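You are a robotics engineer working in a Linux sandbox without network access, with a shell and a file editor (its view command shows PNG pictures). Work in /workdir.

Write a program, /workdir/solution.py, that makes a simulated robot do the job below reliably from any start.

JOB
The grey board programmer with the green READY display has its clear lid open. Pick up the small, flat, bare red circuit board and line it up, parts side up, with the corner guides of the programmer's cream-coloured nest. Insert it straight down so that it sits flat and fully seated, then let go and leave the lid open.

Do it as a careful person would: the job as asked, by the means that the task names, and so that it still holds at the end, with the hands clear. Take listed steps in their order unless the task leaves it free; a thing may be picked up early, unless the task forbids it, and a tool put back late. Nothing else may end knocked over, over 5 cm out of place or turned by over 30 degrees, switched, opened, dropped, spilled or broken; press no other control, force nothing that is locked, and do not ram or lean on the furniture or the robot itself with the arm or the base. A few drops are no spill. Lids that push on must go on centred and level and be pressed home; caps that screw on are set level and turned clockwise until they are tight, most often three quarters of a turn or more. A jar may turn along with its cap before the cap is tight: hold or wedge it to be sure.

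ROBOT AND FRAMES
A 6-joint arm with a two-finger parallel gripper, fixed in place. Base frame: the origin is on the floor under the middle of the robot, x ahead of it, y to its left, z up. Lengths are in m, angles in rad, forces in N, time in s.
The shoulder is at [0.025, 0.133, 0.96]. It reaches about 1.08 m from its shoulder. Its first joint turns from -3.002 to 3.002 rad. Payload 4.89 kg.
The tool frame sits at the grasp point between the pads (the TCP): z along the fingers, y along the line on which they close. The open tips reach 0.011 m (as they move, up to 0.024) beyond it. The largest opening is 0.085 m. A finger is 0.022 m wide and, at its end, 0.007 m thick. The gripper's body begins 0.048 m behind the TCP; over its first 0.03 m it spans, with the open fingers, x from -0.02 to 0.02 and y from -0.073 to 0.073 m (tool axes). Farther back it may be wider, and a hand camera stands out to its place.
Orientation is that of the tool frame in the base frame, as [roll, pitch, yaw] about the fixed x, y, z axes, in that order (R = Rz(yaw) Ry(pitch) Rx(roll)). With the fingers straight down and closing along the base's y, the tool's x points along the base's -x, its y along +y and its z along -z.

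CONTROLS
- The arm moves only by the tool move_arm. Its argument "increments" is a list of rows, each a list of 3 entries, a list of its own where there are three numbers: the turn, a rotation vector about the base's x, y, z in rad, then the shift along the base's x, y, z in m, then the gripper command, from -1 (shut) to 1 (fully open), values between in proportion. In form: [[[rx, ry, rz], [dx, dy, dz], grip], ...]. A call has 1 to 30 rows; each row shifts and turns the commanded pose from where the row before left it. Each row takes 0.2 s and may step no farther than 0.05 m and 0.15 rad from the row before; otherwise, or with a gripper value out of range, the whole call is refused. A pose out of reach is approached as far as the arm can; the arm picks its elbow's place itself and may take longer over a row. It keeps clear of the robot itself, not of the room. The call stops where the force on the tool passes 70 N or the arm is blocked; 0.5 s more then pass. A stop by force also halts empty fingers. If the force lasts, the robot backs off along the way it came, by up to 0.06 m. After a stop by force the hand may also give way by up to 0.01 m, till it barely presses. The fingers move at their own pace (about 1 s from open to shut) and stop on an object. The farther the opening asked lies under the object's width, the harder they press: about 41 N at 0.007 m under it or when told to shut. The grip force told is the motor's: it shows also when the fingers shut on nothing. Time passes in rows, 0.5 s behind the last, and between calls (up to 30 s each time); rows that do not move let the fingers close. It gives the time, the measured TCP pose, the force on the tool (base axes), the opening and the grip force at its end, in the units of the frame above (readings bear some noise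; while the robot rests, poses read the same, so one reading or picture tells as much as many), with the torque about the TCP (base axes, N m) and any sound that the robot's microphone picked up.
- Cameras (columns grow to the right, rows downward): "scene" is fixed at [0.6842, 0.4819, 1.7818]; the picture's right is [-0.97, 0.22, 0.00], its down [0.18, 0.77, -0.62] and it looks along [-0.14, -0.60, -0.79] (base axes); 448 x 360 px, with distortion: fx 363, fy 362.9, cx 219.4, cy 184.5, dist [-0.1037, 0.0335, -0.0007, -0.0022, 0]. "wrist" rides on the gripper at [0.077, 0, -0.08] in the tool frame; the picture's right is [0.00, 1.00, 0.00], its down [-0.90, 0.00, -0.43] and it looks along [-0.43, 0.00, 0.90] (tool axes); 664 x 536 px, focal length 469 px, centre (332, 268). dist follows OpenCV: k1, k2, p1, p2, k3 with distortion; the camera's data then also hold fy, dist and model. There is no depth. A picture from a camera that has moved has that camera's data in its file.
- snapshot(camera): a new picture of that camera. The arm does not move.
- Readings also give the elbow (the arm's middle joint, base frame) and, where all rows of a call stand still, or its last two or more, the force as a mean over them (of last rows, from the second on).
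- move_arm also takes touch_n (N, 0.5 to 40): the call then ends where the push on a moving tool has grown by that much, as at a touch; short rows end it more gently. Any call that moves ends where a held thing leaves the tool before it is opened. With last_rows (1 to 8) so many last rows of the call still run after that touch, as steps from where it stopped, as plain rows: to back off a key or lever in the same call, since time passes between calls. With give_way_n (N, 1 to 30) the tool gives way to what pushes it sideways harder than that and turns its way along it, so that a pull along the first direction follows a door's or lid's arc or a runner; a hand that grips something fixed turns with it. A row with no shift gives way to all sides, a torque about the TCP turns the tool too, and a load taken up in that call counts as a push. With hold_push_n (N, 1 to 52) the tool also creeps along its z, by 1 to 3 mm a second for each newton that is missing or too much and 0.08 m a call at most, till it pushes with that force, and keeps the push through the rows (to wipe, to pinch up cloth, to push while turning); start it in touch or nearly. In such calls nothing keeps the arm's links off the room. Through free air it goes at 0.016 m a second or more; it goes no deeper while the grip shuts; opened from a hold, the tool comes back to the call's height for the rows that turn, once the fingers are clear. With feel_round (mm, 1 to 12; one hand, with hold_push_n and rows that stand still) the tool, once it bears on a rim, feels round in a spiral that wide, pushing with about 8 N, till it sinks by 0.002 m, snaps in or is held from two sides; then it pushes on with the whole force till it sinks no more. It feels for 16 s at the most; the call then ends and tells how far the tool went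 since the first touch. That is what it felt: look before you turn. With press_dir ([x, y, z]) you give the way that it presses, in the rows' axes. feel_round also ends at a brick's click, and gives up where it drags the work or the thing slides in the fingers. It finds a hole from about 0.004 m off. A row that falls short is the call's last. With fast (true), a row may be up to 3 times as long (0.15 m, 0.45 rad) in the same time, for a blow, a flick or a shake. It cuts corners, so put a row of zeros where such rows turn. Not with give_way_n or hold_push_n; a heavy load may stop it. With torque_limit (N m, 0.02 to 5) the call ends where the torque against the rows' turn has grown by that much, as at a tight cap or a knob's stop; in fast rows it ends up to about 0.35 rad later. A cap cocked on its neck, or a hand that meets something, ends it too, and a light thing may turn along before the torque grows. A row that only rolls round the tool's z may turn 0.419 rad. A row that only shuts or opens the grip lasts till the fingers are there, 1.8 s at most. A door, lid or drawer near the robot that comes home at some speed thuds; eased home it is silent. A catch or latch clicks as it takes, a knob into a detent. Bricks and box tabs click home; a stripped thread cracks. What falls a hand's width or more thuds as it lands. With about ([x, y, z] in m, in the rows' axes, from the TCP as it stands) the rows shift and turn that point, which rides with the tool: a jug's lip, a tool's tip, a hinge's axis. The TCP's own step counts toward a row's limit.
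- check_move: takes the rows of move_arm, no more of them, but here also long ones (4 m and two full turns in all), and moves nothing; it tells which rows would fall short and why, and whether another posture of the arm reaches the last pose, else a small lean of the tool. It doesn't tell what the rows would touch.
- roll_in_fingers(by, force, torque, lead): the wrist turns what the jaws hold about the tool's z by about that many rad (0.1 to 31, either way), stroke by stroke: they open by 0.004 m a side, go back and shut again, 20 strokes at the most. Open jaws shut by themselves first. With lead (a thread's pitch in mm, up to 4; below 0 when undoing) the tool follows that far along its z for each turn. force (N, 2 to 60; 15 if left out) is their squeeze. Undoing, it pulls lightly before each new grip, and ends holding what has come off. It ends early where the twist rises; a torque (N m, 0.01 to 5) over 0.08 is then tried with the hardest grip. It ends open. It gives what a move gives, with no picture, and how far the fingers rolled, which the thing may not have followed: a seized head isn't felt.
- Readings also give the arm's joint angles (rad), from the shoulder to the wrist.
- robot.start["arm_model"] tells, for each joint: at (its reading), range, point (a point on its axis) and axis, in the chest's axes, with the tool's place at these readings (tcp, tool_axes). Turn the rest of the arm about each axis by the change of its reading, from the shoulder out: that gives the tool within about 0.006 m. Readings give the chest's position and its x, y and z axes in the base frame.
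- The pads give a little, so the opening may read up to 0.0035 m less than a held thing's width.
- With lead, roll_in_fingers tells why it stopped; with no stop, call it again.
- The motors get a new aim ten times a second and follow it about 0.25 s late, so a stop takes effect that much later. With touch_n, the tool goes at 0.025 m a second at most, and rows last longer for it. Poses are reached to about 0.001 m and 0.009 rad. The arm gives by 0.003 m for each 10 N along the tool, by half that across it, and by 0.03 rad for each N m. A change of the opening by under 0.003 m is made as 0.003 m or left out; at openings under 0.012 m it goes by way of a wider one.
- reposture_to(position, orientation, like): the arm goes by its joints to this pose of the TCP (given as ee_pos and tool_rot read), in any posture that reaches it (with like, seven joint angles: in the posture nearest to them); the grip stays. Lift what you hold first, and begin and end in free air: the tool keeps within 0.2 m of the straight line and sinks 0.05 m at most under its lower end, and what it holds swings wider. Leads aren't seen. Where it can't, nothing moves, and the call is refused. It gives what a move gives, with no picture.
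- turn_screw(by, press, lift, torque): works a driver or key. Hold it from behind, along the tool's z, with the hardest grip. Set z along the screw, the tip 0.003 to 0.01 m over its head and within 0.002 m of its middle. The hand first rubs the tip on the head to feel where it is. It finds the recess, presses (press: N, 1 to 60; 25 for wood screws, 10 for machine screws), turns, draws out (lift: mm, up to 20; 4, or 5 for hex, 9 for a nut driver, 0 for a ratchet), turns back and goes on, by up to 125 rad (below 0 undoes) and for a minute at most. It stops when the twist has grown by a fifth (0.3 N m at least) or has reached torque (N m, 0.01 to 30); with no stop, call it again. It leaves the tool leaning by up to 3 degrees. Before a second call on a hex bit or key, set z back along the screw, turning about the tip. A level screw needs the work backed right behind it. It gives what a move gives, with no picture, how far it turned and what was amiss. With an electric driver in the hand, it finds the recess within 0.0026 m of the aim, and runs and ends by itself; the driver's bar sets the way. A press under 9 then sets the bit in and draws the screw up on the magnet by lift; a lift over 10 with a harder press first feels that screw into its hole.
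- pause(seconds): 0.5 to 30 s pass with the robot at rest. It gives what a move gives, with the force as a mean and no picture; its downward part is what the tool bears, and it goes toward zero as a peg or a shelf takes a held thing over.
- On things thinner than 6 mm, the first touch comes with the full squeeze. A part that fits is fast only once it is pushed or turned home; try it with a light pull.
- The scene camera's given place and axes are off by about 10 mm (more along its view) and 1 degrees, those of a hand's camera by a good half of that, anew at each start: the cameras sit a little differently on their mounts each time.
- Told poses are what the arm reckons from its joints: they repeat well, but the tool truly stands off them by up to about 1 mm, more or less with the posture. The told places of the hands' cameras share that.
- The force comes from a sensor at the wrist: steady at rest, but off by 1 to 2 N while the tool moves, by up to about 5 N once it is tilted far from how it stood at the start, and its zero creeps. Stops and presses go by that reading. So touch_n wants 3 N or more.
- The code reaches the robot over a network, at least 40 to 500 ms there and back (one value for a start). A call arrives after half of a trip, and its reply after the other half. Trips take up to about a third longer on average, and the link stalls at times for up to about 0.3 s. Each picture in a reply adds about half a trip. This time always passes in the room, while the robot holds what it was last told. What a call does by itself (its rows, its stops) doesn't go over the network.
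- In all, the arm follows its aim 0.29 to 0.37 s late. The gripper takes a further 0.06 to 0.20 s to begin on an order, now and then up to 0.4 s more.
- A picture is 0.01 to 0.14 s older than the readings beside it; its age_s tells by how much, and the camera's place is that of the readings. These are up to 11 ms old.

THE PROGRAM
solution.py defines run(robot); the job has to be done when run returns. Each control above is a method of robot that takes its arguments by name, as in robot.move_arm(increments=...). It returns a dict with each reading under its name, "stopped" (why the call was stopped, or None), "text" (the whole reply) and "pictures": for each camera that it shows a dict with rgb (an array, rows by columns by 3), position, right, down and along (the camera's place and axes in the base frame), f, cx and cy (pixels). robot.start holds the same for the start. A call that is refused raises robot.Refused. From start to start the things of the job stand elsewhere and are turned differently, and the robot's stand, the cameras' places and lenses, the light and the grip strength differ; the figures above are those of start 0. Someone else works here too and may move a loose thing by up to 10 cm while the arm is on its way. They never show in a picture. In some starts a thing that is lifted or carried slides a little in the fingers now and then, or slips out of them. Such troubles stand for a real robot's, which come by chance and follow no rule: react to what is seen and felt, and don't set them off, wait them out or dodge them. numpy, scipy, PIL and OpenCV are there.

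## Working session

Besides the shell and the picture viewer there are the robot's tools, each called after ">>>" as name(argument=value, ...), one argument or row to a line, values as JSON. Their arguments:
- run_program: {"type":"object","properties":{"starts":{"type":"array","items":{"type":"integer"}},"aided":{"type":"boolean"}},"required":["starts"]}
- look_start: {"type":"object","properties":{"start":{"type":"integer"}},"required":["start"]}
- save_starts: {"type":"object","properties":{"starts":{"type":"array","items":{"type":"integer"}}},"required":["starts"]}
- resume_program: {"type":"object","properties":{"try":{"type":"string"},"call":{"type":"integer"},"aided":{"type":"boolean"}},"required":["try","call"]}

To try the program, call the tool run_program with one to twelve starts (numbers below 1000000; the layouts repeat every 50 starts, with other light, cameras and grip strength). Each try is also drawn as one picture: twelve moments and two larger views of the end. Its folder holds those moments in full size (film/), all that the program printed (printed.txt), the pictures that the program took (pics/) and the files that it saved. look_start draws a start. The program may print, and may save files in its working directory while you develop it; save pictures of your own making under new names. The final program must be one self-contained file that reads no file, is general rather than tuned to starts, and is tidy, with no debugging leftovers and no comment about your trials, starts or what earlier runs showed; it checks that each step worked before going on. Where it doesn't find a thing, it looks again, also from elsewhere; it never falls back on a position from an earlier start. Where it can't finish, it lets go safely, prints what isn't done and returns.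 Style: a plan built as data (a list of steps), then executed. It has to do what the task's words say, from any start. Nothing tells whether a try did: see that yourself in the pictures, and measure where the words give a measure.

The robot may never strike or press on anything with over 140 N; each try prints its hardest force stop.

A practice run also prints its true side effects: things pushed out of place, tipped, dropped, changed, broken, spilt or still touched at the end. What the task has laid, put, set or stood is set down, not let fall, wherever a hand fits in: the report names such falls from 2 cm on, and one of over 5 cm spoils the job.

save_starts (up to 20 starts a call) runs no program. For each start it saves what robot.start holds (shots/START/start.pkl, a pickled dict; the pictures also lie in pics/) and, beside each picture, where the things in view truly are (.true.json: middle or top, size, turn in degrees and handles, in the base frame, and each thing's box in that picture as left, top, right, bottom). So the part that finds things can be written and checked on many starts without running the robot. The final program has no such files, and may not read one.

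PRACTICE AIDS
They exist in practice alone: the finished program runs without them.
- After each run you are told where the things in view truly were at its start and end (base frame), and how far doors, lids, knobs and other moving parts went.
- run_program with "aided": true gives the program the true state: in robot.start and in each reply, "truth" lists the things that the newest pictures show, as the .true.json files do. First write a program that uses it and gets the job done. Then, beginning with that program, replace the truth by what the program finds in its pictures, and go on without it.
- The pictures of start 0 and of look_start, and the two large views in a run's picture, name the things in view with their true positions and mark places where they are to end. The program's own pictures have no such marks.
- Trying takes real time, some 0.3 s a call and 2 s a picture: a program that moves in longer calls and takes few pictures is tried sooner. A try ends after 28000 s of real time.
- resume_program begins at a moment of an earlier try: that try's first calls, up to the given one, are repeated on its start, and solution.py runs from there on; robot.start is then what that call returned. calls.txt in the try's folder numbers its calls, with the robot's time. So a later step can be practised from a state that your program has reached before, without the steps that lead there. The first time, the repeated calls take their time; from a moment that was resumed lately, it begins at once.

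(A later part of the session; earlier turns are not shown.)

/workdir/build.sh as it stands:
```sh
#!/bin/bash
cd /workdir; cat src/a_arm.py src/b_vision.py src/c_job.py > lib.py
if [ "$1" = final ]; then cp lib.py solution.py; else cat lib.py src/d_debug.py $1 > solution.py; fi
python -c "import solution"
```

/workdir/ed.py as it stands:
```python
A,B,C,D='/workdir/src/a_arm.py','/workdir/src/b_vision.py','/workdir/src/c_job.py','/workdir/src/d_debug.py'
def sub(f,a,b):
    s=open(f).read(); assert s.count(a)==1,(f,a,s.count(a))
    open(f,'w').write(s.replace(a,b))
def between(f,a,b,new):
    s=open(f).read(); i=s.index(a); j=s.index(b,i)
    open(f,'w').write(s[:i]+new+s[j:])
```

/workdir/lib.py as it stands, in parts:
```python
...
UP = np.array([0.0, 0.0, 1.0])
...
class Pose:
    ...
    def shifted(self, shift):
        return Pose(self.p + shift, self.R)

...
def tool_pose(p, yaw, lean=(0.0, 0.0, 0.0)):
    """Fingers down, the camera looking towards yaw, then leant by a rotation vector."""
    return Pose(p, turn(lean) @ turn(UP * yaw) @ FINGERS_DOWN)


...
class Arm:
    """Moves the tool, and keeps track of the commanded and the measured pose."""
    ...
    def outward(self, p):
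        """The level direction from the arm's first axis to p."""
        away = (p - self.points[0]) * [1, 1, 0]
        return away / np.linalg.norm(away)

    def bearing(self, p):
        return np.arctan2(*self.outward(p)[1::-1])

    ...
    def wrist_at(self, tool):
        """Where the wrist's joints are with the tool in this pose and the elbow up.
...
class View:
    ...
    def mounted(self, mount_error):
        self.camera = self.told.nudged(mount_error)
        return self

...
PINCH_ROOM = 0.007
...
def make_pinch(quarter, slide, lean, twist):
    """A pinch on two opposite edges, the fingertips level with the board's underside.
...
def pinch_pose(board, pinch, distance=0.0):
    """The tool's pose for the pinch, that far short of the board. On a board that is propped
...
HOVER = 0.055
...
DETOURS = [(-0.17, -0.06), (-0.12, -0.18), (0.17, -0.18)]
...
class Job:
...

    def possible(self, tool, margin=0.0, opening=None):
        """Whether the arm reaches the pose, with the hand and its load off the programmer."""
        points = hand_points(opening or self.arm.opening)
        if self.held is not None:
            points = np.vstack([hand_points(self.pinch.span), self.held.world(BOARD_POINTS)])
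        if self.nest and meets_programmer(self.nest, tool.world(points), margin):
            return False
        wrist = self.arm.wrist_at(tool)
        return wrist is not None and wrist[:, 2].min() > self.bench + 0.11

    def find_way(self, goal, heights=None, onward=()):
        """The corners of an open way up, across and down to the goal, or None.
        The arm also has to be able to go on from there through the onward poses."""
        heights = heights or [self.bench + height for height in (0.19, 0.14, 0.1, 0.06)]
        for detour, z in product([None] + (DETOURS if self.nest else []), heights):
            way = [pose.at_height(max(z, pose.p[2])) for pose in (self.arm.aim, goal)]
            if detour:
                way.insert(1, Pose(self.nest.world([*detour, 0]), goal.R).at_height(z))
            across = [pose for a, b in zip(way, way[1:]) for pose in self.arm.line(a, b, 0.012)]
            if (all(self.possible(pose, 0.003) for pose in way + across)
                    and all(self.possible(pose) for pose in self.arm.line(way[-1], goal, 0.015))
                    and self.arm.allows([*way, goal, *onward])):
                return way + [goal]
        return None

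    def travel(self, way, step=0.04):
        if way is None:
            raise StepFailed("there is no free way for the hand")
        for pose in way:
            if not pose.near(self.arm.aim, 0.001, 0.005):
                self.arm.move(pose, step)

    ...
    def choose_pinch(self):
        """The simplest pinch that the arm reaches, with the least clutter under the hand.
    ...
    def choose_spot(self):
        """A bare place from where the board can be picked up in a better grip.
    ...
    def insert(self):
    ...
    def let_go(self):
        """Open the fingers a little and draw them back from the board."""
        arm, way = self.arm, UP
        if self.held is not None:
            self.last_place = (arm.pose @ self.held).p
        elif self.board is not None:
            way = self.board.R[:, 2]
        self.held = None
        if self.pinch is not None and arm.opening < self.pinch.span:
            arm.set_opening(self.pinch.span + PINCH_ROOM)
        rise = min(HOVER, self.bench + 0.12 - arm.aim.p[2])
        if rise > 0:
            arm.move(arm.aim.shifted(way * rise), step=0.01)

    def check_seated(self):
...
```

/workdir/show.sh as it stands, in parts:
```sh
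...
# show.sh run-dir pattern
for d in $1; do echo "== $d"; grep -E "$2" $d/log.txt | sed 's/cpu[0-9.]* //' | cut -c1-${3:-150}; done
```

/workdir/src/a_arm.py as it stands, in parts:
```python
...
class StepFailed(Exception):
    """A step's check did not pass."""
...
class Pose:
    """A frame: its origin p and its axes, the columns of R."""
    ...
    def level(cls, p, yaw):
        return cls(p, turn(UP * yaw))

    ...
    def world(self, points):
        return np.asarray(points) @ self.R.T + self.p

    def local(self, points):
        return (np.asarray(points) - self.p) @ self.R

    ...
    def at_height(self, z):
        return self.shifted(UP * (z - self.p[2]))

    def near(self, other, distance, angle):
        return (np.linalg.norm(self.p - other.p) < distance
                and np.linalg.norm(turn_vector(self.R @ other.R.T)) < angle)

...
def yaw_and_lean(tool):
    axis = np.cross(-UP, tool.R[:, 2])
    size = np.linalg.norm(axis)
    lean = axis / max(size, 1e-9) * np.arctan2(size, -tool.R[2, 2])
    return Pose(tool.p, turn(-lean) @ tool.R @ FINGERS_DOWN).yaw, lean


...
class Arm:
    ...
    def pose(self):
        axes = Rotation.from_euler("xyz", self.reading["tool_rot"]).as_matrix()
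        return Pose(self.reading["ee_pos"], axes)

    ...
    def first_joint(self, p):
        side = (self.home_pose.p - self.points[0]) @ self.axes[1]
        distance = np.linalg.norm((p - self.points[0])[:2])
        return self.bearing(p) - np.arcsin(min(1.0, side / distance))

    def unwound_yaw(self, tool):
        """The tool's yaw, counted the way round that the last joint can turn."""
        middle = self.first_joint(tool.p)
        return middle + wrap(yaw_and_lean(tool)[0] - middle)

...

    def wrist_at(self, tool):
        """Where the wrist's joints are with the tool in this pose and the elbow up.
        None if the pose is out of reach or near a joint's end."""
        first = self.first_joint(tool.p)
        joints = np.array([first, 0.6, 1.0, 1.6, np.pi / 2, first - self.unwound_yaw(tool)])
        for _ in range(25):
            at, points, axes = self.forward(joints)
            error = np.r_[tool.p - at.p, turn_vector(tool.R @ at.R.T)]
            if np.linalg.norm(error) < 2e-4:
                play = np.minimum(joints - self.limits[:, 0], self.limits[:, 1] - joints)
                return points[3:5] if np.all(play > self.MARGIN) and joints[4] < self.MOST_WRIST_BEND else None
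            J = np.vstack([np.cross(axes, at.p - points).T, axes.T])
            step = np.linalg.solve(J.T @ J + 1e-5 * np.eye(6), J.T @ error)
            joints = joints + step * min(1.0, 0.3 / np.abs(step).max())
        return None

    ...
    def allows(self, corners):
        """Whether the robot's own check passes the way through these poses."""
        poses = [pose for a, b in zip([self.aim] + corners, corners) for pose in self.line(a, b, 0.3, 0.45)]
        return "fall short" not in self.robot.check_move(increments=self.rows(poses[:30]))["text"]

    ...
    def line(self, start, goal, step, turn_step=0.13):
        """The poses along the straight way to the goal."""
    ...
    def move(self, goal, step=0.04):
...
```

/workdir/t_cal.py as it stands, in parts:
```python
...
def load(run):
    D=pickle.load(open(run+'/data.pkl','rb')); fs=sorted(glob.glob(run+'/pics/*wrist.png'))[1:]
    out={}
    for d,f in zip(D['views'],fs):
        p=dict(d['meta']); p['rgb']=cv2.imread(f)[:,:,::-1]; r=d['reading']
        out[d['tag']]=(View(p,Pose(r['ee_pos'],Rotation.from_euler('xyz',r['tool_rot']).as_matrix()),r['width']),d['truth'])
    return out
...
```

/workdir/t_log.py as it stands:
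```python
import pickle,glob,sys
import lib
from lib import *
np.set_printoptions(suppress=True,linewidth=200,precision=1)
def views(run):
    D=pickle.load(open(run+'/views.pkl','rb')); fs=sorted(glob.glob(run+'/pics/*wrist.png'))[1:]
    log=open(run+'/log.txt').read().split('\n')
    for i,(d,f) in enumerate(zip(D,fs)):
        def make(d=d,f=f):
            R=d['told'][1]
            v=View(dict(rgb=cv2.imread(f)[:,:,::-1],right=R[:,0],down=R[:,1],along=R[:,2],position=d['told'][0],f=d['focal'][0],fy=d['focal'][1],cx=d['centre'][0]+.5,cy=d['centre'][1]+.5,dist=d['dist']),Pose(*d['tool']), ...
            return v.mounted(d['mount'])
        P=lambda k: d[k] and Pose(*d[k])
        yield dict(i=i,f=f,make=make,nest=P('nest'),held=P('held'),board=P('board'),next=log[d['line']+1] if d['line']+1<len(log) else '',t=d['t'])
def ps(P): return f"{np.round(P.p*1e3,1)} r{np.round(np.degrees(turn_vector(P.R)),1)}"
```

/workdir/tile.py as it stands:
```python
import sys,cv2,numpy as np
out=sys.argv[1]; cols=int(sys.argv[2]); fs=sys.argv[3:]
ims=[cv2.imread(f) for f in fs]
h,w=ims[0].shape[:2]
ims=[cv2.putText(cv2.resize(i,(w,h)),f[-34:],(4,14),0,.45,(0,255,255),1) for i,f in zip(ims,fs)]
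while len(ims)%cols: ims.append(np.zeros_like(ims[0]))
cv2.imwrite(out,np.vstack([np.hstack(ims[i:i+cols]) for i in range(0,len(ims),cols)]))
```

```bash
cd /workdir && for s in 72 77; do echo == $s; sed 's/cpu[0-9.]* //' runs/018_start$s/log.txt | grep -v "pic " | cut -c1-170 | sed -n '3,17p'; done; python - <<'E'
import json,glob
import numpy as np
for n in range(30):
    for f in glob.glob(f'/workdir/shots/{n}/pics/*scene.true.json'):
        d={t['name']:t for t in json.load(open(f))['things']}
        b=d['circuit board']; print(n,b['centre'][:2],b['yaw'],round(float(np.hypot(b['centre'][0]-0.0,b['centre'][1]-0.0)),2),end=' | ')
E
```

```text
== 72
37s find_board up [-385.   314.3  -39.4] r[ -0.    0.  -95.1] nest [ 699.3 -351.2] 
37s choose_pinch q/slide/lean (1, -8, 0.28, 0) way 3
42s follow_board [1013.1   33.2  904.2] yaw 174.9 tilt 0.0 
   feel [ -0.   0. -45.] touched False went [ -0.2  -0.4 -45.2] z 0.9376
45s follow_board FAILED the board isn't where it was | tool [1010.4   32.7  937.6] w 0.0584
45s pinch_board FAILED the board isn't where it was | tool [1010.4   32.7  937.6] w 0.0584
48s let_go 
48s withdraw FAILED there is no free way for the hand | tool [1010.5   32.8  992.9] w 0.0584
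48s find_board FAILED there is no free way for the hand | tool [1010.5   32.8  992.9] w 0.0584
   SHORT move_arm out of reach, approached as far as the arm can: row 3 (row 3: joint 3 at its end (1 is at the shoulder); short by 0.01 m and 0.0 r
56s let_go FAILED the arm can't reach its aim | tool [1008.5   32.8 1012. ] w 0.0584
57s let_go 
57s withdraw FAILED there is no free way for the hand | tool [1007.5   32.4 1020.6] w 0.0584
57s find_board FAILED there is no free way for the hand | tool [1007.5   32.4 1020.6] w 0.0584
57s let_go 
== 77
38s find_board up [-221.8  242.3  -39.2] r[  2.7   2.2 -96.3] nest [ 847.6 -200. ] 
38s choose_pinch q/slide/lean (1, 0, 0.56, 0) way 3
45s follow_board [1086.8   21.8  902.8] yaw 174.2 tilt 0.0 
   feel [  2.4  -0.4 -44.9] touched False went [  1.8  -0.3 -44.6] z 0.9362
50s follow_board [1087.    22.   903.3] yaw 174.2 tilt 0.0 
   feel [  0.8  -0.1 -14.4] touched True went [  0.6  -0.1 -11.6] z 0.9247
58s check_hold [ -0.2 -11.5  -3.1] r[-25.4 -25.3 -87. ] w 0.0508 g 29.4
58s pinch_board 
58s check_grip_fits FAILED this grip doesn't fit the nest, so the board is laid down for a new one | tool [1086.6   22.   936.8] w 0.0508
58s choose_spot FAILED there is no place to lay the board down | tool [1086.6   22.   936.8] w 0.0508
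58s lay_down FAILED there is no place to lay the board down | tool [1086.6   22.   936.8] w 0.0508
58s choose_spot FAILED there is no place to lay the board down | tool [1086.6   22.   936.8] w 0.0508
58s lay_down FAILED there is no place to lay the board down | tool [1086.6   22.   936.8] w 0.0508
58s choose_spot FAILED there is no place to lay the board down | tool [1086.6   22.   936.8] w 0.0508
58s lay_down FAILED there is no place to lay the board down | tool [1086.6   22.   936.8] w 0.0508
0 [0.907, -0.015] 136.0 0.91 | 1 [0.767, 0.153] 48.0 0.78 | 2 [0.849, -0.104] -63.0 0.86 | 3 [0.809, 0.068] -107.0 0.81 | 4 [0.839, 0.106] 179.0 0.85 | 5 [0.857, 0.052] 27.0 0.86 | 6 [0.847, 0.037] 85.0 0.85 | 7 [0.822, -0.064] -34.0 0.82 | 8 [0.904, -0.021] 4.0 0.9 | 9 [0.866, -0.045] 135.0 0.87 | 10 [0.87, -0.014] 88.0 0.87 | 11 [0.645, -0.75] 86.0 0.99 | 12 [0.852, -0.012] -34.0 0.85 | 13 [0.835, 0.111] -104.0 0.84 | 14 [0.89, -0.049] 74.0 0.89 | 15 [0.967, 0.03] -103.0 0.97 | 16 [0.859, 0.086] -168.0 0.86 | 17 [0.771, -0.007] 170.0 0.77 | 18 [0.764, 0.101] -124.0 0.77 | 19 [0.972, 0.024] 66.0 0.97 | 20 [0.931, -0.071] 154.0 0.93 | 21 [0.85, -0.043] -177.0 0.85 | 22 [1.011, 0.034] 175.0 1.01 | 23 [0.835, 0.01] 135.0 0.84 | 24 [1.007, -0.009] 48.0 1.01 | 25 [0.937, 0.031] 37.0 0.94 | 26 [0.798, 0.159] 144.0 0.81 | 27 [1.086, 0.022] 174.0 1.09 | 28 [0.728, 0.109] 84.0 0.74 | 29 [1.004, -0.04] 153.0 1.0 | 
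```

```bash
cd /workdir && cat > /tmp/r.py <<'E'
import sys,json,pickle; sys.path.insert(0,'/workdir')
from lib import *
for n in (22,27,24,29,15,11,0):
    S=pickle.load(open(f'/workdir/shots/{n}/start.pkl','rb'))
    class R: start=S
    a=Arm(R)
    d={t['name']:t for t in json.load(open(f'/workdir/shots/{n}/pics/000_scene.true.json'))['things']}
    b=np.array(d['circuit board']['centre']); out=a.outward(b); r0=np.linalg.norm((b-a.points[0])[:2])
    res=[]
    for m in (0.2,0.02):
      a.MARGIN=np.array([0.05,0.05,m,0.05,0.05,0.04])
      for lean in (0,0.28,0.56,0.7,0.84):
        row=[]
        for h in (0.0,0.055):
            lo,hi=0.7,1.4
            for _ in range(10):
                r=(lo+hi)/2
                p=a.points[0]+out*r; p[2]=0.903+h
                T=tool_pose(p,a.bearing(p),np.cross(out,UP)*lean); T=T.shifted(-T.R[:,2]*0.02)
                if a.wrist_at(T) is not None: lo=r
                else: hi=r
            row.append(round(lo*1e3))
        res.append(row)
    print(n,'axis',np.round(a.points[0],3),'board r',round(r0*1e3),res[:5],res[5:])
print(a.limits)
E
python /tmp/r.py
```

```text
22 axis [ 0.06 -0.    0.96] board r 952 [[895, 878], [972, 959], [1038, 1028], [1063, 1055], [1082, 1077]] [[900, 884], [978, 964], [1043, 1034], [1068, 1061], [1088, 1083]]
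27 axis [ 0.06 -0.    0.96] board r 1026 [[895, 879], [972, 959], [1038, 1028], [1063, 1055], [1082, 1077]] [[900, 885], [978, 965], [1043, 1034], [1068, 1061], [1088, 1083]]
24 axis [ 0.06 -0.    0.96] board r 947 [[895, 879], [973, 959], [1038, 1028], [1063, 1055], [1082, 1077]] [[900, 885], [978, 965], [1043, 1034], [1068, 1061], [1088, 1083]]
29 axis [ 0.06 -0.    0.96] board r 945 [[896, 879], [973, 959], [1038, 1028], [1063, 1056], [1083, 1078]] [[901, 885], [978, 965], [1043, 1034], [1068, 1062], [1088, 1083]]
15 axis [0.06 0.   0.96] board r 907 [[895, 878], [972, 959], [1038, 1028], [1063, 1055], [1082, 1077]] [[900, 884], [978, 964], [1042, 1034], [1068, 1061], [1088, 1083]]
11 axis [ 0.06 -0.    0.96] board r 951 [[895, 878], [972, 958], [1038, 1028], [1063, 1055], [1082, 1077]] [[900, 884], [978, 964], [1042, 1033], [1068, 1061], [1088, 1083]]
0 axis [ 0.06 -0.    0.96] board r 847 [[895, 878], [972, 958], [1037, 1027], [1062, 1055], [1082, 1077]] [[900, 884], [978, 964], [1042, 1033], [1068, 1061], [1088, 1083]]
[[-2.96706  2.96706]
 [-1.65806  1.95477]
 [ 0.03491  2.86234]
 [-1.15192  4.76475]
 [-2.96706  2.96706]
 [-3.05433  3.05433]]
```

```bash
cd /workdir && python - <<'E'
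import sys; sys.path.insert(0,'/workdir')
from ed import *
sub(A,'def wrist_at(self, tool):','def wrist_at(self, tool, spare=1.0):')
sub(A,'''        None if the pose is out of reach or near a joint's end."""''','''        None if the pose is out of reach, or a joint has less than spare times its margin left."""''')
sub(A,'''                return points[3:5] if np.all(play > self.MARGIN) and joints[4] < self.MOST_WRIST_BEND else None''',
'''                free = np.all(play > spare * self.MARGIN) and joints[4] < self.MOST_WRIST_BEND
                return points[3:5] if free else None''')
sub(C,'def possible(self, tool, margin=0.0, opening=None):','def possible(self, tool, margin=0.0, opening=None, spare=1.0):')
sub(C,'''        wrist = self.arm.wrist_at(tool)
        return wrist is not None and wrist[:, 2].min() > self.bench + 0.11''','''        wrist = self.arm.wrist_at(tool, spare)
        return wrist is not None and wrist[:, 2].min() > self.bench + 0.1 + 0.01 * spare''')
between(C,'        for detour, z in product([None]','    def travel(self','''        for spare, detour, z in product((1.0, 0.1), [None] + (DETOURS if self.nest else []), heights):
            way = [pose.at_height(max(z, pose.p[2])) for pose in (self.arm.aim, goal)]
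            if detour:
                way.insert(1, Pose(self.nest.world([*detour, 0]), goal.R).at_height(z))
            across = way + [pose for a, b in zip(way, way[1:]) for pose in self.arm.line(a, b, 0.012)]
            across = [pose for pose in across if not pose.near(self.arm.aim, 0.001, 0.005)]
            if (all(self.possible(pose, 0.003, spare=spare) for pose in across)
                    and all(self.possible(pose, spare=spare) for pose in self.arm.line(way[-1], goal, 0.015))
                    and self.arm.allows([*way, goal, *onward])):
                return way + [goal]
        return None

''')
sub(C,'''        rise = min(HOVER, self.bench + 0.12 - arm.aim.p[2])
        if rise > 0:
            arm.move(arm.aim.shifted(way * rise), step=0.01)
''','''        for rise in np.arange(min(HOVER, self.bench + 0.12 - arm.aim.p[2]), 0, -0.01):
            if arm.wrist_at(arm.aim.shifted(way * rise), spare=0.5) is not None:
                return arm.move(arm.aim.shifted(way * rise), step=0.01)
''')
E
./build.sh
```

```text
(no output)
```

>>> run_program(
  starts=[72,77,27,127],
)

```text
start 72: the program ran to its end; ended at 288 s after 194 calls; force stops 0; side effects: none; picture: runs/019_start72/film.png
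truly, at the start (base frame, m): circuit board middle [1.011, 0.034, 0.906], turned 175.0 degrees; programmer's nest top [0.697, -0.35, 0.942], turned -90.0 degrees; printed meter cover middle [0.715, 0.373, 0.928], turned 2.0 degrees; probe lead plug middle [0.72, 0.121, 0.905], turned 76.0 degrees; brass check valve middle [0.755, 0.3, 0.925], turned 95.0 degrees; white probe lead middle [0.746, 0.135, 0.905]
truly, at the end (base frame, m): circuit board middle [0.697, -0.35, 0.945], turned -90.0 degrees; programmer's nest top [0.697, -0.35, 0.942], turned -90.0 degrees; printed meter cover middle [0.715, 0.373, 0.928], turned 2.0 degrees; probe lead plug middle [0.72, 0.121, 0.905], turned 76.0 degrees; brass check valve middle [0.755, 0.3, 0.925], turned 95.0 degrees; white probe lead middle [0.746, 0.135, 0.905]
truly, parts that move: programmer lid turns from 0 (shut) to 105 (open) degrees: 105 at the start, 105 to 105 on the way, 105 at the end; hand pump plunger slides from 0 (shut) to 35 (open) mm: -0 at the start, -0 to -0 on the way, -0 at the end; red vent tap turns from 0 (shut) to 90 (open) degrees: 90 at the start, 90 to 90 on the way, 90 at the end; flash button slides from 0 (shut) to 2 (open) mm: -0 at the start, -0 to -0 on the way, -0 at the end; ribbed union nut turns from 0 (shut) to 360 (open) degrees: -0 at the start, -0 to -0 on the way, -0 at the end; grey union nut turns from 0 (shut) to 360 (open) degrees: 0 at the start, 0 to 0 on the way, 0 at the end; meter power button slides from 0 (shut) to 1 (open) mm: -0 at the start, -0 to -0 on the way, -0 at the end; board test button slides from 0 (shut) to 0 (open) mm: -0 at the start, -0 to -0 on the way, -0 at the end
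check the grip: this grip doesn't fit the nest, so the board is laid down for a new one
carry the board over the nest: stopped in row 8: the held thing left the tool
check the grip: this grip doesn't fit the nest, so the board is laid down for a new one
empty the hand: the board left the fingers
carry the board over the nest: stopped in row 8: the held thing left the tool
pinch the board: the board isn't where it was
check the grip: this grip doesn't fit the nest, so the board is laid down for a new one
The board is seated in the nest and the lid is open.

start 77: the program ran to its end; ended at 93 s after 46 calls; force stops 0; side effects: none; picture: runs/019_start77/film.png
truly, at the start (base frame, m): circuit board middle [1.086, 0.022, 0.906], turned 174.0 degrees; programmer's nest top [0.847, -0.2, 0.942], turned -90.0 degrees
truly, at the end (base frame, m): circuit board middle [1.086, 0.022, 0.906], turned 175.0 degrees; programmer's nest top [0.847, -0.2, 0.942], turned -90.0 degrees; board test button middle [1.115, 0.02, 0.911], slid to -0.0 (shut 0.0, open 0.0); grey printed turbine body middle [1.201, 0.078, 0.921], turned -91.0 degrees; ribbed union nut middle [1.07, 0.194, 0.922], turned to -0.0 degrees (shut 0.0, open 360.0); machined brass turbine body middle [1.026, 0.182, 0.921], turned 0.0 degrees; black sensor lead middle [1.039, 0.25, 0.91]; thread cap middle [1.135, -0.22, 0.905], turned -90.0 degrees; display lens middle [0.83, 0.02, 0.904], turned -90.0 degrees; white temperature probe middle [1.053, 0.29, 0.914], turned -2.0 degrees; brass pressure sensor middle [1.02, 0.302, 0.915], turned -2.0 degrees; thread cap middle [1.147, -0.26, 0.905], turned -90.0 degrees; programmer lid middle [0.92, -0.2, 1.008], turned to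 105.0 degrees (shut 0.0, open 105.0); antistatic tray middle [1.03, -0.265, 0.906], turned -90.0 degrees; display lens middle [1.231, -0.247, 0.901], turned -84.0 degrees; grey union nut middle [1.081, 0.33, 0.918], turned to 0.0 degrees (shut 0.0, open 360.0)
truly, parts that move: programmer lid turns from 0 (shut) to 105 (open) degrees: 105 at the start, 105 to 105 on the way, 105 at the end; flash button slides from 0 (shut) to 2 (open) mm: -0 at the start, -0 to -0 on the way, -0 at the end; hand pump plunger slides from 0 (shut) to 35 (open) mm: -0 at the start, -0 to -0 on the way, -0 at the end; red vent tap turns from 0 (shut) to 90 (open) degrees: 90 at the start, 90 to 90 on the way, 90 at the end; ribbed union nut turns from 0 (shut) to 360 (open) degrees: -0 at the start, -0 to -0 on the way, -0 at the end; board test button slides from 0 (shut) to 0 (open) mm: -0 at the start, -0 to -0 on the way, -0 at the end; grey union nut turns from 0 (shut) to 360 (open) degrees: 0 at the start, 0 to 0 on the way, 0 at the end
check the grip: this grip doesn't fit the nest, so the board is laid down for a new one
empty the hand: there is no place to lay the board down
empty the hand: there is no place to lay the board down
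empty the hand: there is no place to lay the board down
empty the hand: there is no place to lay the board down
find the board: there is no free way for the hand
find the board: there is no free way for the hand
find the board: there is no free way for the hand
find the board: there is no free way for the hand
find the board: there is no free way for the hand
find the board: there is no free way for the hand
find the board: there is no free way for the hand
find the board: there is no free way for the hand
find the board: there is no free way for the hand
find the board: there is no free way for the hand
find the board: there is no free way for the hand
find the board: there is no free way for the hand
find the board: there is no free way for the hand
find the board: there is no free way for the hand
find the board: there is no free way for the hand
find the board: there is no free way for the hand
find the board: there is no free way for the hand
find the board: there is no free way for the hand
find the board: there is no free way for the hand
find the board: there is no free way for the hand
find the board: there is no free way for the hand
find the board: there is no free way for the hand
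find the board: there is no free way for the hand
find the board: there is no free way for the hand
find the board: there is no free way for the hand
find the board: there is no free way for the hand
find the board: there is no free way for the hand
find the board: there is no free way for the hand
find the board: there is no free way for the hand
find the board: there is no free way for the hand
Not done: find the board, pinch the board, check the grip, carry the board over the nest, line it up with the guides, insert it, let go, check that it is seated, withdraw the hand

start 27: the program ran to its end; ended at 90 s after 45 calls; force stops 0; side effects: none; picture: runs/019_start27/film.png
truly, at the start (base frame, m): circuit board middle [1.086, 0.022, 0.906], turned 174.0 degrees; programmer's nest top [0.847, -0.2, 0.942], turned -90.0 degrees
truly, at the end (base frame, m): circuit board middle [1.086, 0.022, 0.906], turned 174.0 degrees; programmer's nest top [0.847, -0.2, 0.942], turned -90.0 degrees; board test button middle [1.115, 0.019, 0.911], slid to -0.0 (shut 0.0, open 0.0); grey printed turbine body middle [1.201, 0.078, 0.921], turned -91.0 degrees; white pressure sensor middle [1.003, 0.151, 0.922], turned 0.0 degrees; ribbed union nut middle [1.07, 0.194, 0.922], turned to -0.0 degrees (shut 0.0, open 360.0); machined brass turbine body middle [1.026, 0.182, 0.921], turned 0.0 degrees; black sensor lead middle [1.039, 0.249, 0.91]; display lens middle [0.83, 0.02, 0.904], turned -90.0 degrees; white temperature probe middle [1.053, 0.29, 0.914], turned -2.0 degrees; brass pressure sensor middle [1.02, 0.302, 0.915], turned -2.0 degrees; programmer lid middle [0.92, -0.2, 1.008], turned to 105.0 degrees (shut 0.0, open 105.0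); antistatic tray middle [1.03, -0.265, 0.906], turned -90.0 degrees; grey union nut middle [1.082, 0.329, 0.918], turned to 0.0 degrees (shut 0.0, open 360.0); grey sensor manifold middle [1.039, 0.327, 0.918], turned -2.0 degrees; board programmer cord middle [1.375, -0.123, 0.907]
truly, parts that move: programmer lid turns from 0 (shut) to 105 (open) degrees: 105 at the start, 105 to 105 on the way, 105 at the end; flash button slides from 0 (shut) to 2 (open) mm: -0 at the start, -0 to -0 on the way, -0 at the end; hand pump plunger slides from 0 (shut) to 35 (open) mm: -0 at the start, -0 to -0 on the way, -0 at the end; red vent tap turns from 0 (shut) to 90 (open) degrees: 90 at the start, 90 to 90 on the way, 90 at the end; ribbed union nut turns from 0 (shut) to 360 (open) degrees: -0 at the start, -0 to -0 on the way, -0 at the end; grey union nut turns from 0 (shut) to 360 (open) degrees: 0 at the start, 0 to 0 on the way, 0 at the end; board test button slides from 0 (shut) to 0 (open) mm: -0 at the start, -0 to -0 on the way, -0 at the end
check the grip: this grip doesn't fit the nest, so the board is laid down for a new one
empty the hand: there is no place to lay the board down
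empty the hand: there is no place to lay the board down
empty the hand: there is no place to lay the board down
empty the hand: there is no place to lay the board down
find the board: there is no free way for the hand
find the board: there is no free way for the hand
find the board: there is no free way for the hand
find the board: there is no free way for the hand
find the board: there is no free way for the hand
find the board: there is no free way for the hand
find the board: there is no free way for the hand
find the board: there is no free way for the hand
find the board: there is no free way for the hand
find the board: there is no free way for the hand
find the board: there is no free way for the hand
find the board: there is no free way for the hand
find the board: there is no free way for the hand
find the board: there is no free way for the hand
find the board: there is no free way for the hand
find the board: there is no free way for the hand
find the board: there is no free way for the hand
find the board: there is no free way for the hand
find the board: there is no free way for the hand
find the board: there is no free way for the hand
find the board: there is no free way for the hand
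find the board: there is no free way for the hand
find the board: there is no free way for the hand
find the board: there is no free way for the hand
find the board: there is no free way for the hand
find the board: there is no free way for the hand
find the board: there is no free way for the hand
find the board: there is no free way for the hand
find the board: there is no free way for the hand
find the board: there is no free way for the hand
Not done: find the board, pinch the board, check the grip, carry the board over the nest, line it up with the guides, insert it, let go, check that it is seated, withdraw the hand

start 127: the program ran to its end; ended at 280 s after 182 calls; force stops 0; side effects: none; picture: runs/019_start127/film.png
truly, at the start (base frame, m): circuit board middle [1.086, 0.022, 0.906], turned 174.0 degrees; programmer's nest top [0.847, -0.2, 0.942], turned -90.0 degrees
truly, at the end (base frame, m): circuit board middle [0.847, -0.2, 0.945], turned -90.0 degrees; programmer's nest top [0.847, -0.2, 0.942], turned -90.0 degrees
truly, parts that move: programmer lid turns from 0 (shut) to 105 (open) degrees: 105 at the start, 105 to 105 on the way, 105 at the end; flash button slides from 0 (shut) to 2 (open) mm: -0 at the start, -0 to -0 on the way, -0 at the end; hand pump plunger slides from 0 (shut) to 35 (open) mm: -0 at the start, -0 to -0 on the way, -0 at the end; red vent tap turns from 0 (shut) to 90 (open) degrees: 90 at the start, 90 to 90 on the way, 90 at the end; ribbed union nut turns from 0 (shut) to 360 (open) degrees: -0 at the start, -0 to -0 on the way, -0 at the end; board test button slides from 0 (shut) to 0 (open) mm: -0 at the start, -0 to -0 on the way, -0 at the end
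check the grip: this grip doesn't fit the nest, so the board is laid down for a new one
empty the hand: stopped in row 21: the held thing left the tool
carry the board over the nest: stopped in row 7: the held thing left the tool
pinch the board: the board isn't where it was
check the grip: this grip doesn't fit the nest, so the board is laid down for a new one
empty the hand: stopped in row 6: the held thing left the tool
pinch the board: a finger came down on something
check the grip: this grip doesn't fit the nest, so the board is laid down for a new one
empty the hand: stopped in row 2: the held thing left the tool
The board is seated in the nest and the lid is open.
```

```bash
cd /workdir && cat > t_plan.py <<'E'
import sys,json,pickle,time
from t_log import *
def job_at(run,layout,i):
    S=pickle.load(open(f'/workdir/shots/{layout}/start.pkl','rb'))
    class R:
        start=S
        def check_move(**k): return dict(text='ok')
    j=Job(R); V=list(views(run)); d=V[i]; v=d['make']()
    j.nest,j.held,j.board=d['nest'],d['held'],d['board']; j.arm.aim=v.tool; j.front_view=V[6]['make']().mounted(v.camera and pickle.load(open(run+'/views.pkl','rb'))[i]['mount'])
    return j,V
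if __name__=='__main__':
    j,V=job_at('runs/019_start27',27,-1)
    j.pinch=make_pinch(1,0,0.56,0); a=j.arm
    print(ps(a.aim), yaw_and_lean(a.aim), a.unwound_yaw(a.aim), a.first_joint(a.aim.p))
    for h in (0,0.02,0.037,0.06): print(h,[a.wrist_at(a.aim.shifted(UP*h),s) is not None for s in (1,.1,-5)], j.possible(a.aim.shifted(UP*h)))
    for p in a.line(a.aim.shifted(UP*0.037),a.home_pose,0.03)[:12]: print(ps(p),[a.wrist_at(p,s) is not None for s in (1,.1,-5)])
E
python t_plan.py; sed 's/cpu[0-9.]* //' runs/019_start27/log.txt | grep -v "pic " | cut -c1-170 | sed -n '3,12p'
```

```text
[1086.6   21.7  936.6] r[  7.4 147.7  -2.2] (np.float64(-0.10071876403544294), array([-0.1, -0.6,  0. ])) -0.10071876403544296 -0.10968220476879993
0 [False, True, True] False
0.02 [False, False, False] False
0.037 [False, False, False] False
0.06 [False, False, False] False
[1059.9   31.1  982.8] r[  7.2 149.   -2.2] [True, True, True]
[1033.2   40.5  992. ] r[  7.  150.2  -2.2] [True, True, True]
[1006.5   49.8 1001.1] r[  6.8 151.5  -2.2] [True, True, True]
[ 979.8   59.2 1010.3] r[  6.5 152.7  -2.2] [True, True, True]
[ 953.1   68.6 1019.5] r[  6.3 154.   -2.2] [True, True, True]
[ 926.5   78.  1028.7] r[  6.  155.2  -2.2] [True, True, True]
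[ 899.8   87.4 1037.9] r[  5.8 156.5  -2.1] [True, True, True]
[ 873.1   96.8 1047.1] r[  5.5 157.7  -2.1] [True, True, True]
[ 846.4  106.1 1056.3] r[  5.2 159.   -2. ] [True, True, True]
[ 819.7  115.5 1065.5] r[  5.  160.2  -2. ] [True, True, True]
[ 793.   124.9 1074.7] r[  4.7 161.4  -1.9] [True, True, True]
[ 766.4  134.3 1083.9] r[  4.4 162.7  -1.9] [True, True, True]
37s find_board up [-222.1  241.6  -39. ] r[  2.8   2.5 -96.2] nest [ 848.3 -200.3] 
37s choose_pinch q/slide/lean (1, 0, 0.56, 0) way 3
43s follow_board [1087.5   21.5  904.7] yaw 174.1 tilt 0.0 
   feel [  2.6  -0.3 -44.9] touched False went [  2.1  -0.7 -45.3] z 0.9378
48s follow_board [1087.4   21.5  905.2] yaw 174.2 tilt 0.0 
   feel [  0.8  -0.1 -14.4] touched True went [  0.8  -0.6 -12.9] z 0.9254
56s check_hold [ -0.  -10.6  -2.1] r[-25.8 -24.7 -87.6] w 0.0508 g 31.6
56s pinch_board 
56s check_grip_fits FAILED this grip doesn't fit the nest, so the board is laid down for a new one | tool [1086.9   21.7  936.5] w 0.0508
56s choose_spot FAILED there is no place to lay the board down | tool [1086.9   21.7  936.5] w 0.0508
```

```bash
cd /workdir && python - <<'E'
import sys; sys.path.insert(0,'/workdir')
from ed import *
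between(C,'        for spare, detour, z in product(','    def travel(self','''        start, detours = self.arm.aim, [None] + (DETOURS if self.nest else [])
        for (spare, inward), detour, z in product(((1.0, 0.0), (0.1, 0.0), (0.1, 0.04)), detours, heights):
            way = [pose.at_height(max(z, pose.p[2]))
                   for pose in (start.shifted(-inward * self.arm.outward(start.p)), goal)]
            if detour:
                way.insert(1, Pose(self.nest.world([*detour, 0]), goal.R).at_height(z))
            across = way + [pose for a, b in zip(way, way[1:]) for pose in self.arm.line(a, b, 0.012)]
            slopes = self.arm.line(way[-1], goal, 0.015) + (self.arm.line(start, way[0], 0.015) if inward else [])
            if (all(self.possible(pose, 0.003, spare=spare) for pose in across if not pose.near(start, 0.001, 0.005))
                    and all(self.possible(pose, spare=spare) for pose in slopes)
                    and self.arm.allows([*way, goal, *onward])):
                return way + [goal]
        return None

''')
between(C,'''        for _, pinch in sorted(rated''','''        raise StepFailed("the fingers can't''','''        outward = self.arm.outward(self.board.p)
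        for reserve, (_, pinch) in product((0.012, 0.0), sorted(rated, key=lambda entry: entry[0])):
            opening = pinch.span + PINCH_ROOM
            approach = [pinch_pose(self.board, pinch, distance) for distance in (HOVER, 0.03, 0.015, 0.005, 0.0)]
            if (self.arm.wrist_at(approach[0].shifted(outward * reserve)) is not None
                    and all(self.possible(pose, 0.0005, opening) for pose in approach)):
                self.arm.opening = opening
                way = self.find_way(approach[0], onward=approach[-1:])
                if way:
                    return pinch, way
''')
E
./build.sh; cat > /tmp/p.py <<'E'
import sys; sys.path.insert(0,'/workdir')
from t_plan import *
j,V=job_at('runs/019_start27',27,-1)
j.pinch=make_pinch(1,0,0.56,0)
t=time.time(); s,w=j.choose_spot(); print(time.time()-t,[ps(p) for p in w])
j.held=None; j.arm.aim=j.arm.aim.shifted(-UP*0.012); print([ps(p) for p in j.find_way(j.arm.home_pose)])
# reach map: which boards can be pinched
class NoClutter:
    def share(self,p): return 0
j.clutter=NoClutter(); j.arm.aim=j.arm.home_pose
for r in (1.03,1.05,1.07,1.09):
    row=[]
    for yaw in range(0,180,30):
        j.board=Pose.level([0.06+r,0.02,0.903],np.radians(yaw+5)); t=time.time()
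        try: p,w=j.choose_pinch(); row.append(f"{p.tool.tilt:.2f}/{time.time()-t:.0f}s")
        except StepFailed: row.append(f"no/{time.time()-t:.0f}s")
    print(r,row)
E
python /tmp/p.py
```

```text
0.9299612045288086 ['[1046.6   20.8  971.4] r[  7.4 147.7  -2.2]', '[ 698.2 -100.4  971.4] r[-109.1  108.9   31.6]', '[ 698.2 -100.4  942.4] r[-109.1  108.9   31.6]']
['[1046.6   20.8 1090.8] r[  7.4 147.7  -2.2]', '[ 392.8  265.7 1212.7] r[  -0.  -180.     0.1]', '[ 392.8  265.7 1212.7] r[  -0.  -180.     0.1]']
1.03 ['0.70/4s', '0.84/6s', '0.84/6s', '0.70/3s', '0.84/6s', '0.84/8s']
1.05 ['0.84/7s', '0.84/8s', '0.84/14s', '0.70/6s', '0.84/7s', '0.84/8s']
1.07 ['0.84/8s', '0.84/20s', 'no/19s', '0.84/10s', 'no/20s', '0.84/20s']
1.09 ['0.84/21s', 'no/21s', 'no/19s', 'no/19s', 'no/18s', 'no/18s']
```

>>> run_program(
  starts=[77,27,56,60,64],
)

```text
start 77: the program ran to its end; ended at 236 s after 157 calls; force stops 0; side effects: none; picture: runs/020_start77/film.png
truly, at the start (base frame, m): circuit board middle [1.086, 0.022, 0.906], turned 174.0 degrees; programmer's nest top [0.847, -0.2, 0.942], turned -90.0 degrees
truly, at the end (base frame, m): circuit board middle [0.847, -0.2, 0.945], turned -90.0 degrees; programmer's nest top [0.847, -0.2, 0.942], turned -90.0 degrees
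truly, parts that move: programmer lid turns from 0 (shut) to 105 (open) degrees: 105 at the start, 105 to 105 on the way, 105 at the end; flash button slides from 0 (shut) to 2 (open) mm: -0 at the start, -0 to -0 on the way, -0 at the end; hand pump plunger slides from 0 (shut) to 35 (open) mm: -0 at the start, -0 to -0 on the way, -0 at the end; red vent tap turns from 0 (shut) to 90 (open) degrees: 90 at the start, 90 to 90 on the way, 90 at the end; ribbed union nut turns from 0 (shut) to 360 (open) degrees: -0 at the start, -0 to -0 on the way, -0 at the end; board test button slides from 0 (shut) to 0 (open) mm: -0 at the start, -0 to -0 on the way, -0 at the end
check the grip: this grip doesn't fit the nest, so the board is laid down for a new one
empty the hand: stopped in row 2: the held thing left the tool
check the grip: this grip doesn't fit the nest, so the board is laid down for a new one
empty the hand: stopped in row 4: the held thing left the tool
check the grip: this grip doesn't fit the nest, so the board is laid down for a new one
empty the hand: stopped in row 11: the held thing left the tool
check the grip: this grip doesn't fit the nest, so the board is laid down for a new one
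The board is seated in the nest and the lid is open.

start 27: the program ran to its end; ended at 133 s after 92 calls; force stops 0; side effects: none; picture: runs/020_start27/film.png
truly, at the start (base frame, m): circuit board middle [1.086, 0.022, 0.906], turned 174.0 degrees; programmer's nest top [0.847, -0.2, 0.942], turned -90.0 degrees
truly, at the end (base frame, m): circuit board middle [0.847, -0.2, 0.945], turned -90.0 degrees; programmer's nest top [0.847, -0.2, 0.942], turned -90.0 degrees
truly, parts that move: programmer lid turns from 0 (shut) to 105 (open) degrees: 105 at the start, 105 to 105 on the way, 105 at the end; flash button slides from 0 (shut) to 2 (open) mm: -0 at the start, -0 to -0 on the way, -0 at the end; hand pump plunger slides from 0 (shut) to 35 (open) mm: -0 at the start, -0 to -0 on the way, -0 at the end; red vent tap turns from 0 (shut) to 90 (open) degrees: 90 at the start, 90 to 90 on the way, 90 at the end; ribbed union nut turns from 0 (shut) to 360 (open) degrees: -0 at the start, -0 to -0 on the way, -0 at the end; grey union nut turns from 0 (shut) to 360 (open) degrees: 0 at the start, 0 to 0 on the way, 0 at the end; board test button slides from 0 (shut) to 0 (open) mm: -0 at the start, -0 to -0 on the way, -0 at the end
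check the grip: this grip doesn't fit the nest, so the board is laid down for a new one
The board is seated in the nest and the lid is open.

start 56: the program ran to its end; ended at 129 s after 93 calls; force stops 0; side effects: none; picture: runs/020_start56/film.png
truly, at the start (base frame, m): circuit board middle [0.847, 0.037, 0.906], turned 85.0 degrees; programmer's nest top [0.797, -0.25, 0.942], turned -90.0 degrees; flash button middle [0.727, -0.293, 0.943], slid to -0.0 (shut 0.0, open 0.002); display lens middle [0.78, -0.03, 0.904], turned -90.0 degrees; board programmer middle [0.785, -0.25, 0.927], turned -90.0 degrees; programmer lid middle [0.87, -0.25, 1.008], turned to 105.0 degrees (shut 0.0, open 105.0); hand pump plunger middle [0.816, -0.41, 1.022], slid to -0.0 (shut 0.0, open 0.035)
truly, at the end (base frame, m): circuit board middle [0.797, -0.25, 0.945], turned -90.0 degrees; programmer's nest top [0.797, -0.25, 0.942], turned -90.0 degrees; flash button middle [0.727, -0.293, 0.943], slid to -0.0 (shut 0.0, open 0.002); display lens middle [0.78, -0.03, 0.904], turned -90.0 degrees; board programmer middle [0.785, -0.25, 0.927], turned -90.0 degrees; programmer lid middle [0.87, -0.25, 1.008], turned to 105.0 degrees (shut 0.0, open 105.0); hand pump plunger middle [0.816, -0.41, 1.022], slid to -0.0 (shut 0.0, open 0.035)
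truly, parts that move: flash button slides from 0 (shut) to 2 (open) mm: -0 at the start, -0 to -0 on the way, -0 at the end; programmer lid turns from 0 (shut) to 105 (open) degrees: 105 at the start, 105 to 105 on the way, 105 at the end; hand pump plunger slides from 0 (shut) to 35 (open) mm: -0 at the start, -0 to -0 on the way, -0 at the end; red vent tap turns from 0 (shut) to 90 (open) degrees: 90 at the start, 90 to 90 on the way, 90 at the end; ribbed union nut turns from 0 (shut) to 360 (open) degrees: -0 at the start, -0 to -0 on the way, -0 at the end; board test button slides from 0 (shut) to 0 (open) mm: -0 at the start, -0 to -0 on the way, -0 at the end
check the grip: this grip doesn't fit the nest, so the board is laid down for a new one
The board is seated in the nest and the lid is open.

start 60: the program ran to its end; ended at 107 s after 79 calls; force stops 0; side effects: none; picture: runs/020_start60/film.png
truly, at the start (base frame, m): circuit board middle [0.87, -0.014, 0.906], turned 88.0 degrees; programmer's nest top [0.797, -0.25, 0.942], turned -90.0 degrees; display lens middle [0.78, -0.03, 0.904], turned -90.0 degrees
truly, at the end (base frame, m): circuit board middle [0.797, -0.25, 0.945], turned -90.0 degrees; programmer's nest top [0.797, -0.25, 0.942], turned -90.0 degrees; display lens middle [0.78, -0.03, 0.904], turned -90.0 degrees
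truly, parts that move: programmer lid turns from 0 (shut) to 105 (open) degrees: 105 at the start, 105 to 105 on the way, 105 at the end; hand pump plunger slides from 0 (shut) to 35 (open) mm: -0 at the start, -0 to -0 on the way, -0 at the end; flash button slides from 0 (shut) to 2 (open) mm: -0 at the start, -0 to -0 on the way, -0 at the end; red vent tap turns from 0 (shut) to 90 (open) degrees: 90 at the start, 90 to 90 on the way, 90 at the end; ribbed union nut turns from 0 (shut) to 360 (open) degrees: -0 at the start, -0 to -0 on the way, -0 at the end; board test button slides from 0 (shut) to 0 (open) mm: -0 at the start, -0 to -0 on the way, -0 at the end
pinch the board: the board isn't where it was
The board is seated in the nest and the lid is open.

start 64: the program ran to its end; ended at 142 s after 95 calls; force stops 0; side effects: none; picture: runs/020_start64/film.png
truly, at the start (base frame, m): circuit board middle [0.89, -0.049, 0.906], turned 74.0 degrees; programmer's nest top [0.747, -0.25, 0.942], turned -90.0 degrees; flash button middle [0.677, -0.293, 0.943], slid to -0.0 (shut 0.0, open 0.002); board programmer middle [0.735, -0.25, 0.927], turned -90.0 degrees; programmer lid middle [0.82, -0.25, 1.008], turned to 105.0 degrees (shut 0.0, open 105.0); display lens middle [0.73, -0.03, 0.904], turned -90.0 degrees; hand pump plunger middle [0.766, -0.41, 1.022], slid to -0.0 (shut 0.0, open 0.035); air proof tester middle [0.73, -0.45, 0.942], turned -90.0 degrees
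truly, at the end (base frame, m): circuit board middle [0.747, -0.25, 0.945], turned -90.0 degrees; programmer's nest top [0.747, -0.25, 0.942], turned -90.0 degrees; flash button middle [0.677, -0.293, 0.943], slid to -0.0 (shut 0.0, open 0.002); board programmer middle [0.735, -0.25, 0.927], turned -90.0 degrees; programmer lid middle [0.82, -0.25, 1.008], turned to 105.0 degrees (shut 0.0, open 105.0); display lens middle [0.73, -0.03, 0.904], turned -90.0 degrees; hand pump plunger middle [0.766, -0.41, 1.022], slid to -0.0 (shut 0.0, open 0.035); air proof tester middle [0.73, -0.45, 0.942], turned -90.0 degrees
truly, parts that move: flash button slides from 0 (shut) to 2 (open) mm: -0 at the start, -0 to -0 on the way, -0 at the end; programmer lid turns from 0 (shut) to 105 (open) degrees: 105 at the start, 105 to 105 on the way, 105 at the end; hand pump plunger slides from 0 (shut) to 35 (open) mm: -0 at the start, -0 to -0 on the way, -0 at the end; red vent tap turns from 0 (shut) to 90 (open) degrees: 90 at the start, 90 to 90 on the way, 90 at the end; board test button slides from 0 (shut) to 0 (open) mm: -0 at the start, -0 to -0 on the way, -0 at the end; ribbed union nut turns from 0 (shut) to 360 (open) degrees: -0 at the start, -0 to -0 on the way, -0 at the end
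check the grip: this grip doesn't fit the nest, so the board is laid down for a new one
The board is seated in the nest and the lid is open.
```

```bash
cd /workdir && cat > /tmp/b.py <<'E'
import sys; sys.path.insert(0,'/workdir')
from t_log import *
import subprocess
fs=[]
for run in ('runs/020_start56','runs/020_start60','runs/017_start11','runs/018_start52'):
    c=[d for d in views(run) if d['held'] is not None]
    for d in c:
        v=d['make'](); p=d['nest'].local((v.tool@d['held']).p)
        if abs(p[0]+0.11)<0.004 and abs(p[1])<0.004 and p[2]>0: fs.append(d['f']); break
subprocess.run(['python','tile.py','/tmp/a.png','2']+fs)
E
python /tmp/b.py
```

```text
(no output)
```

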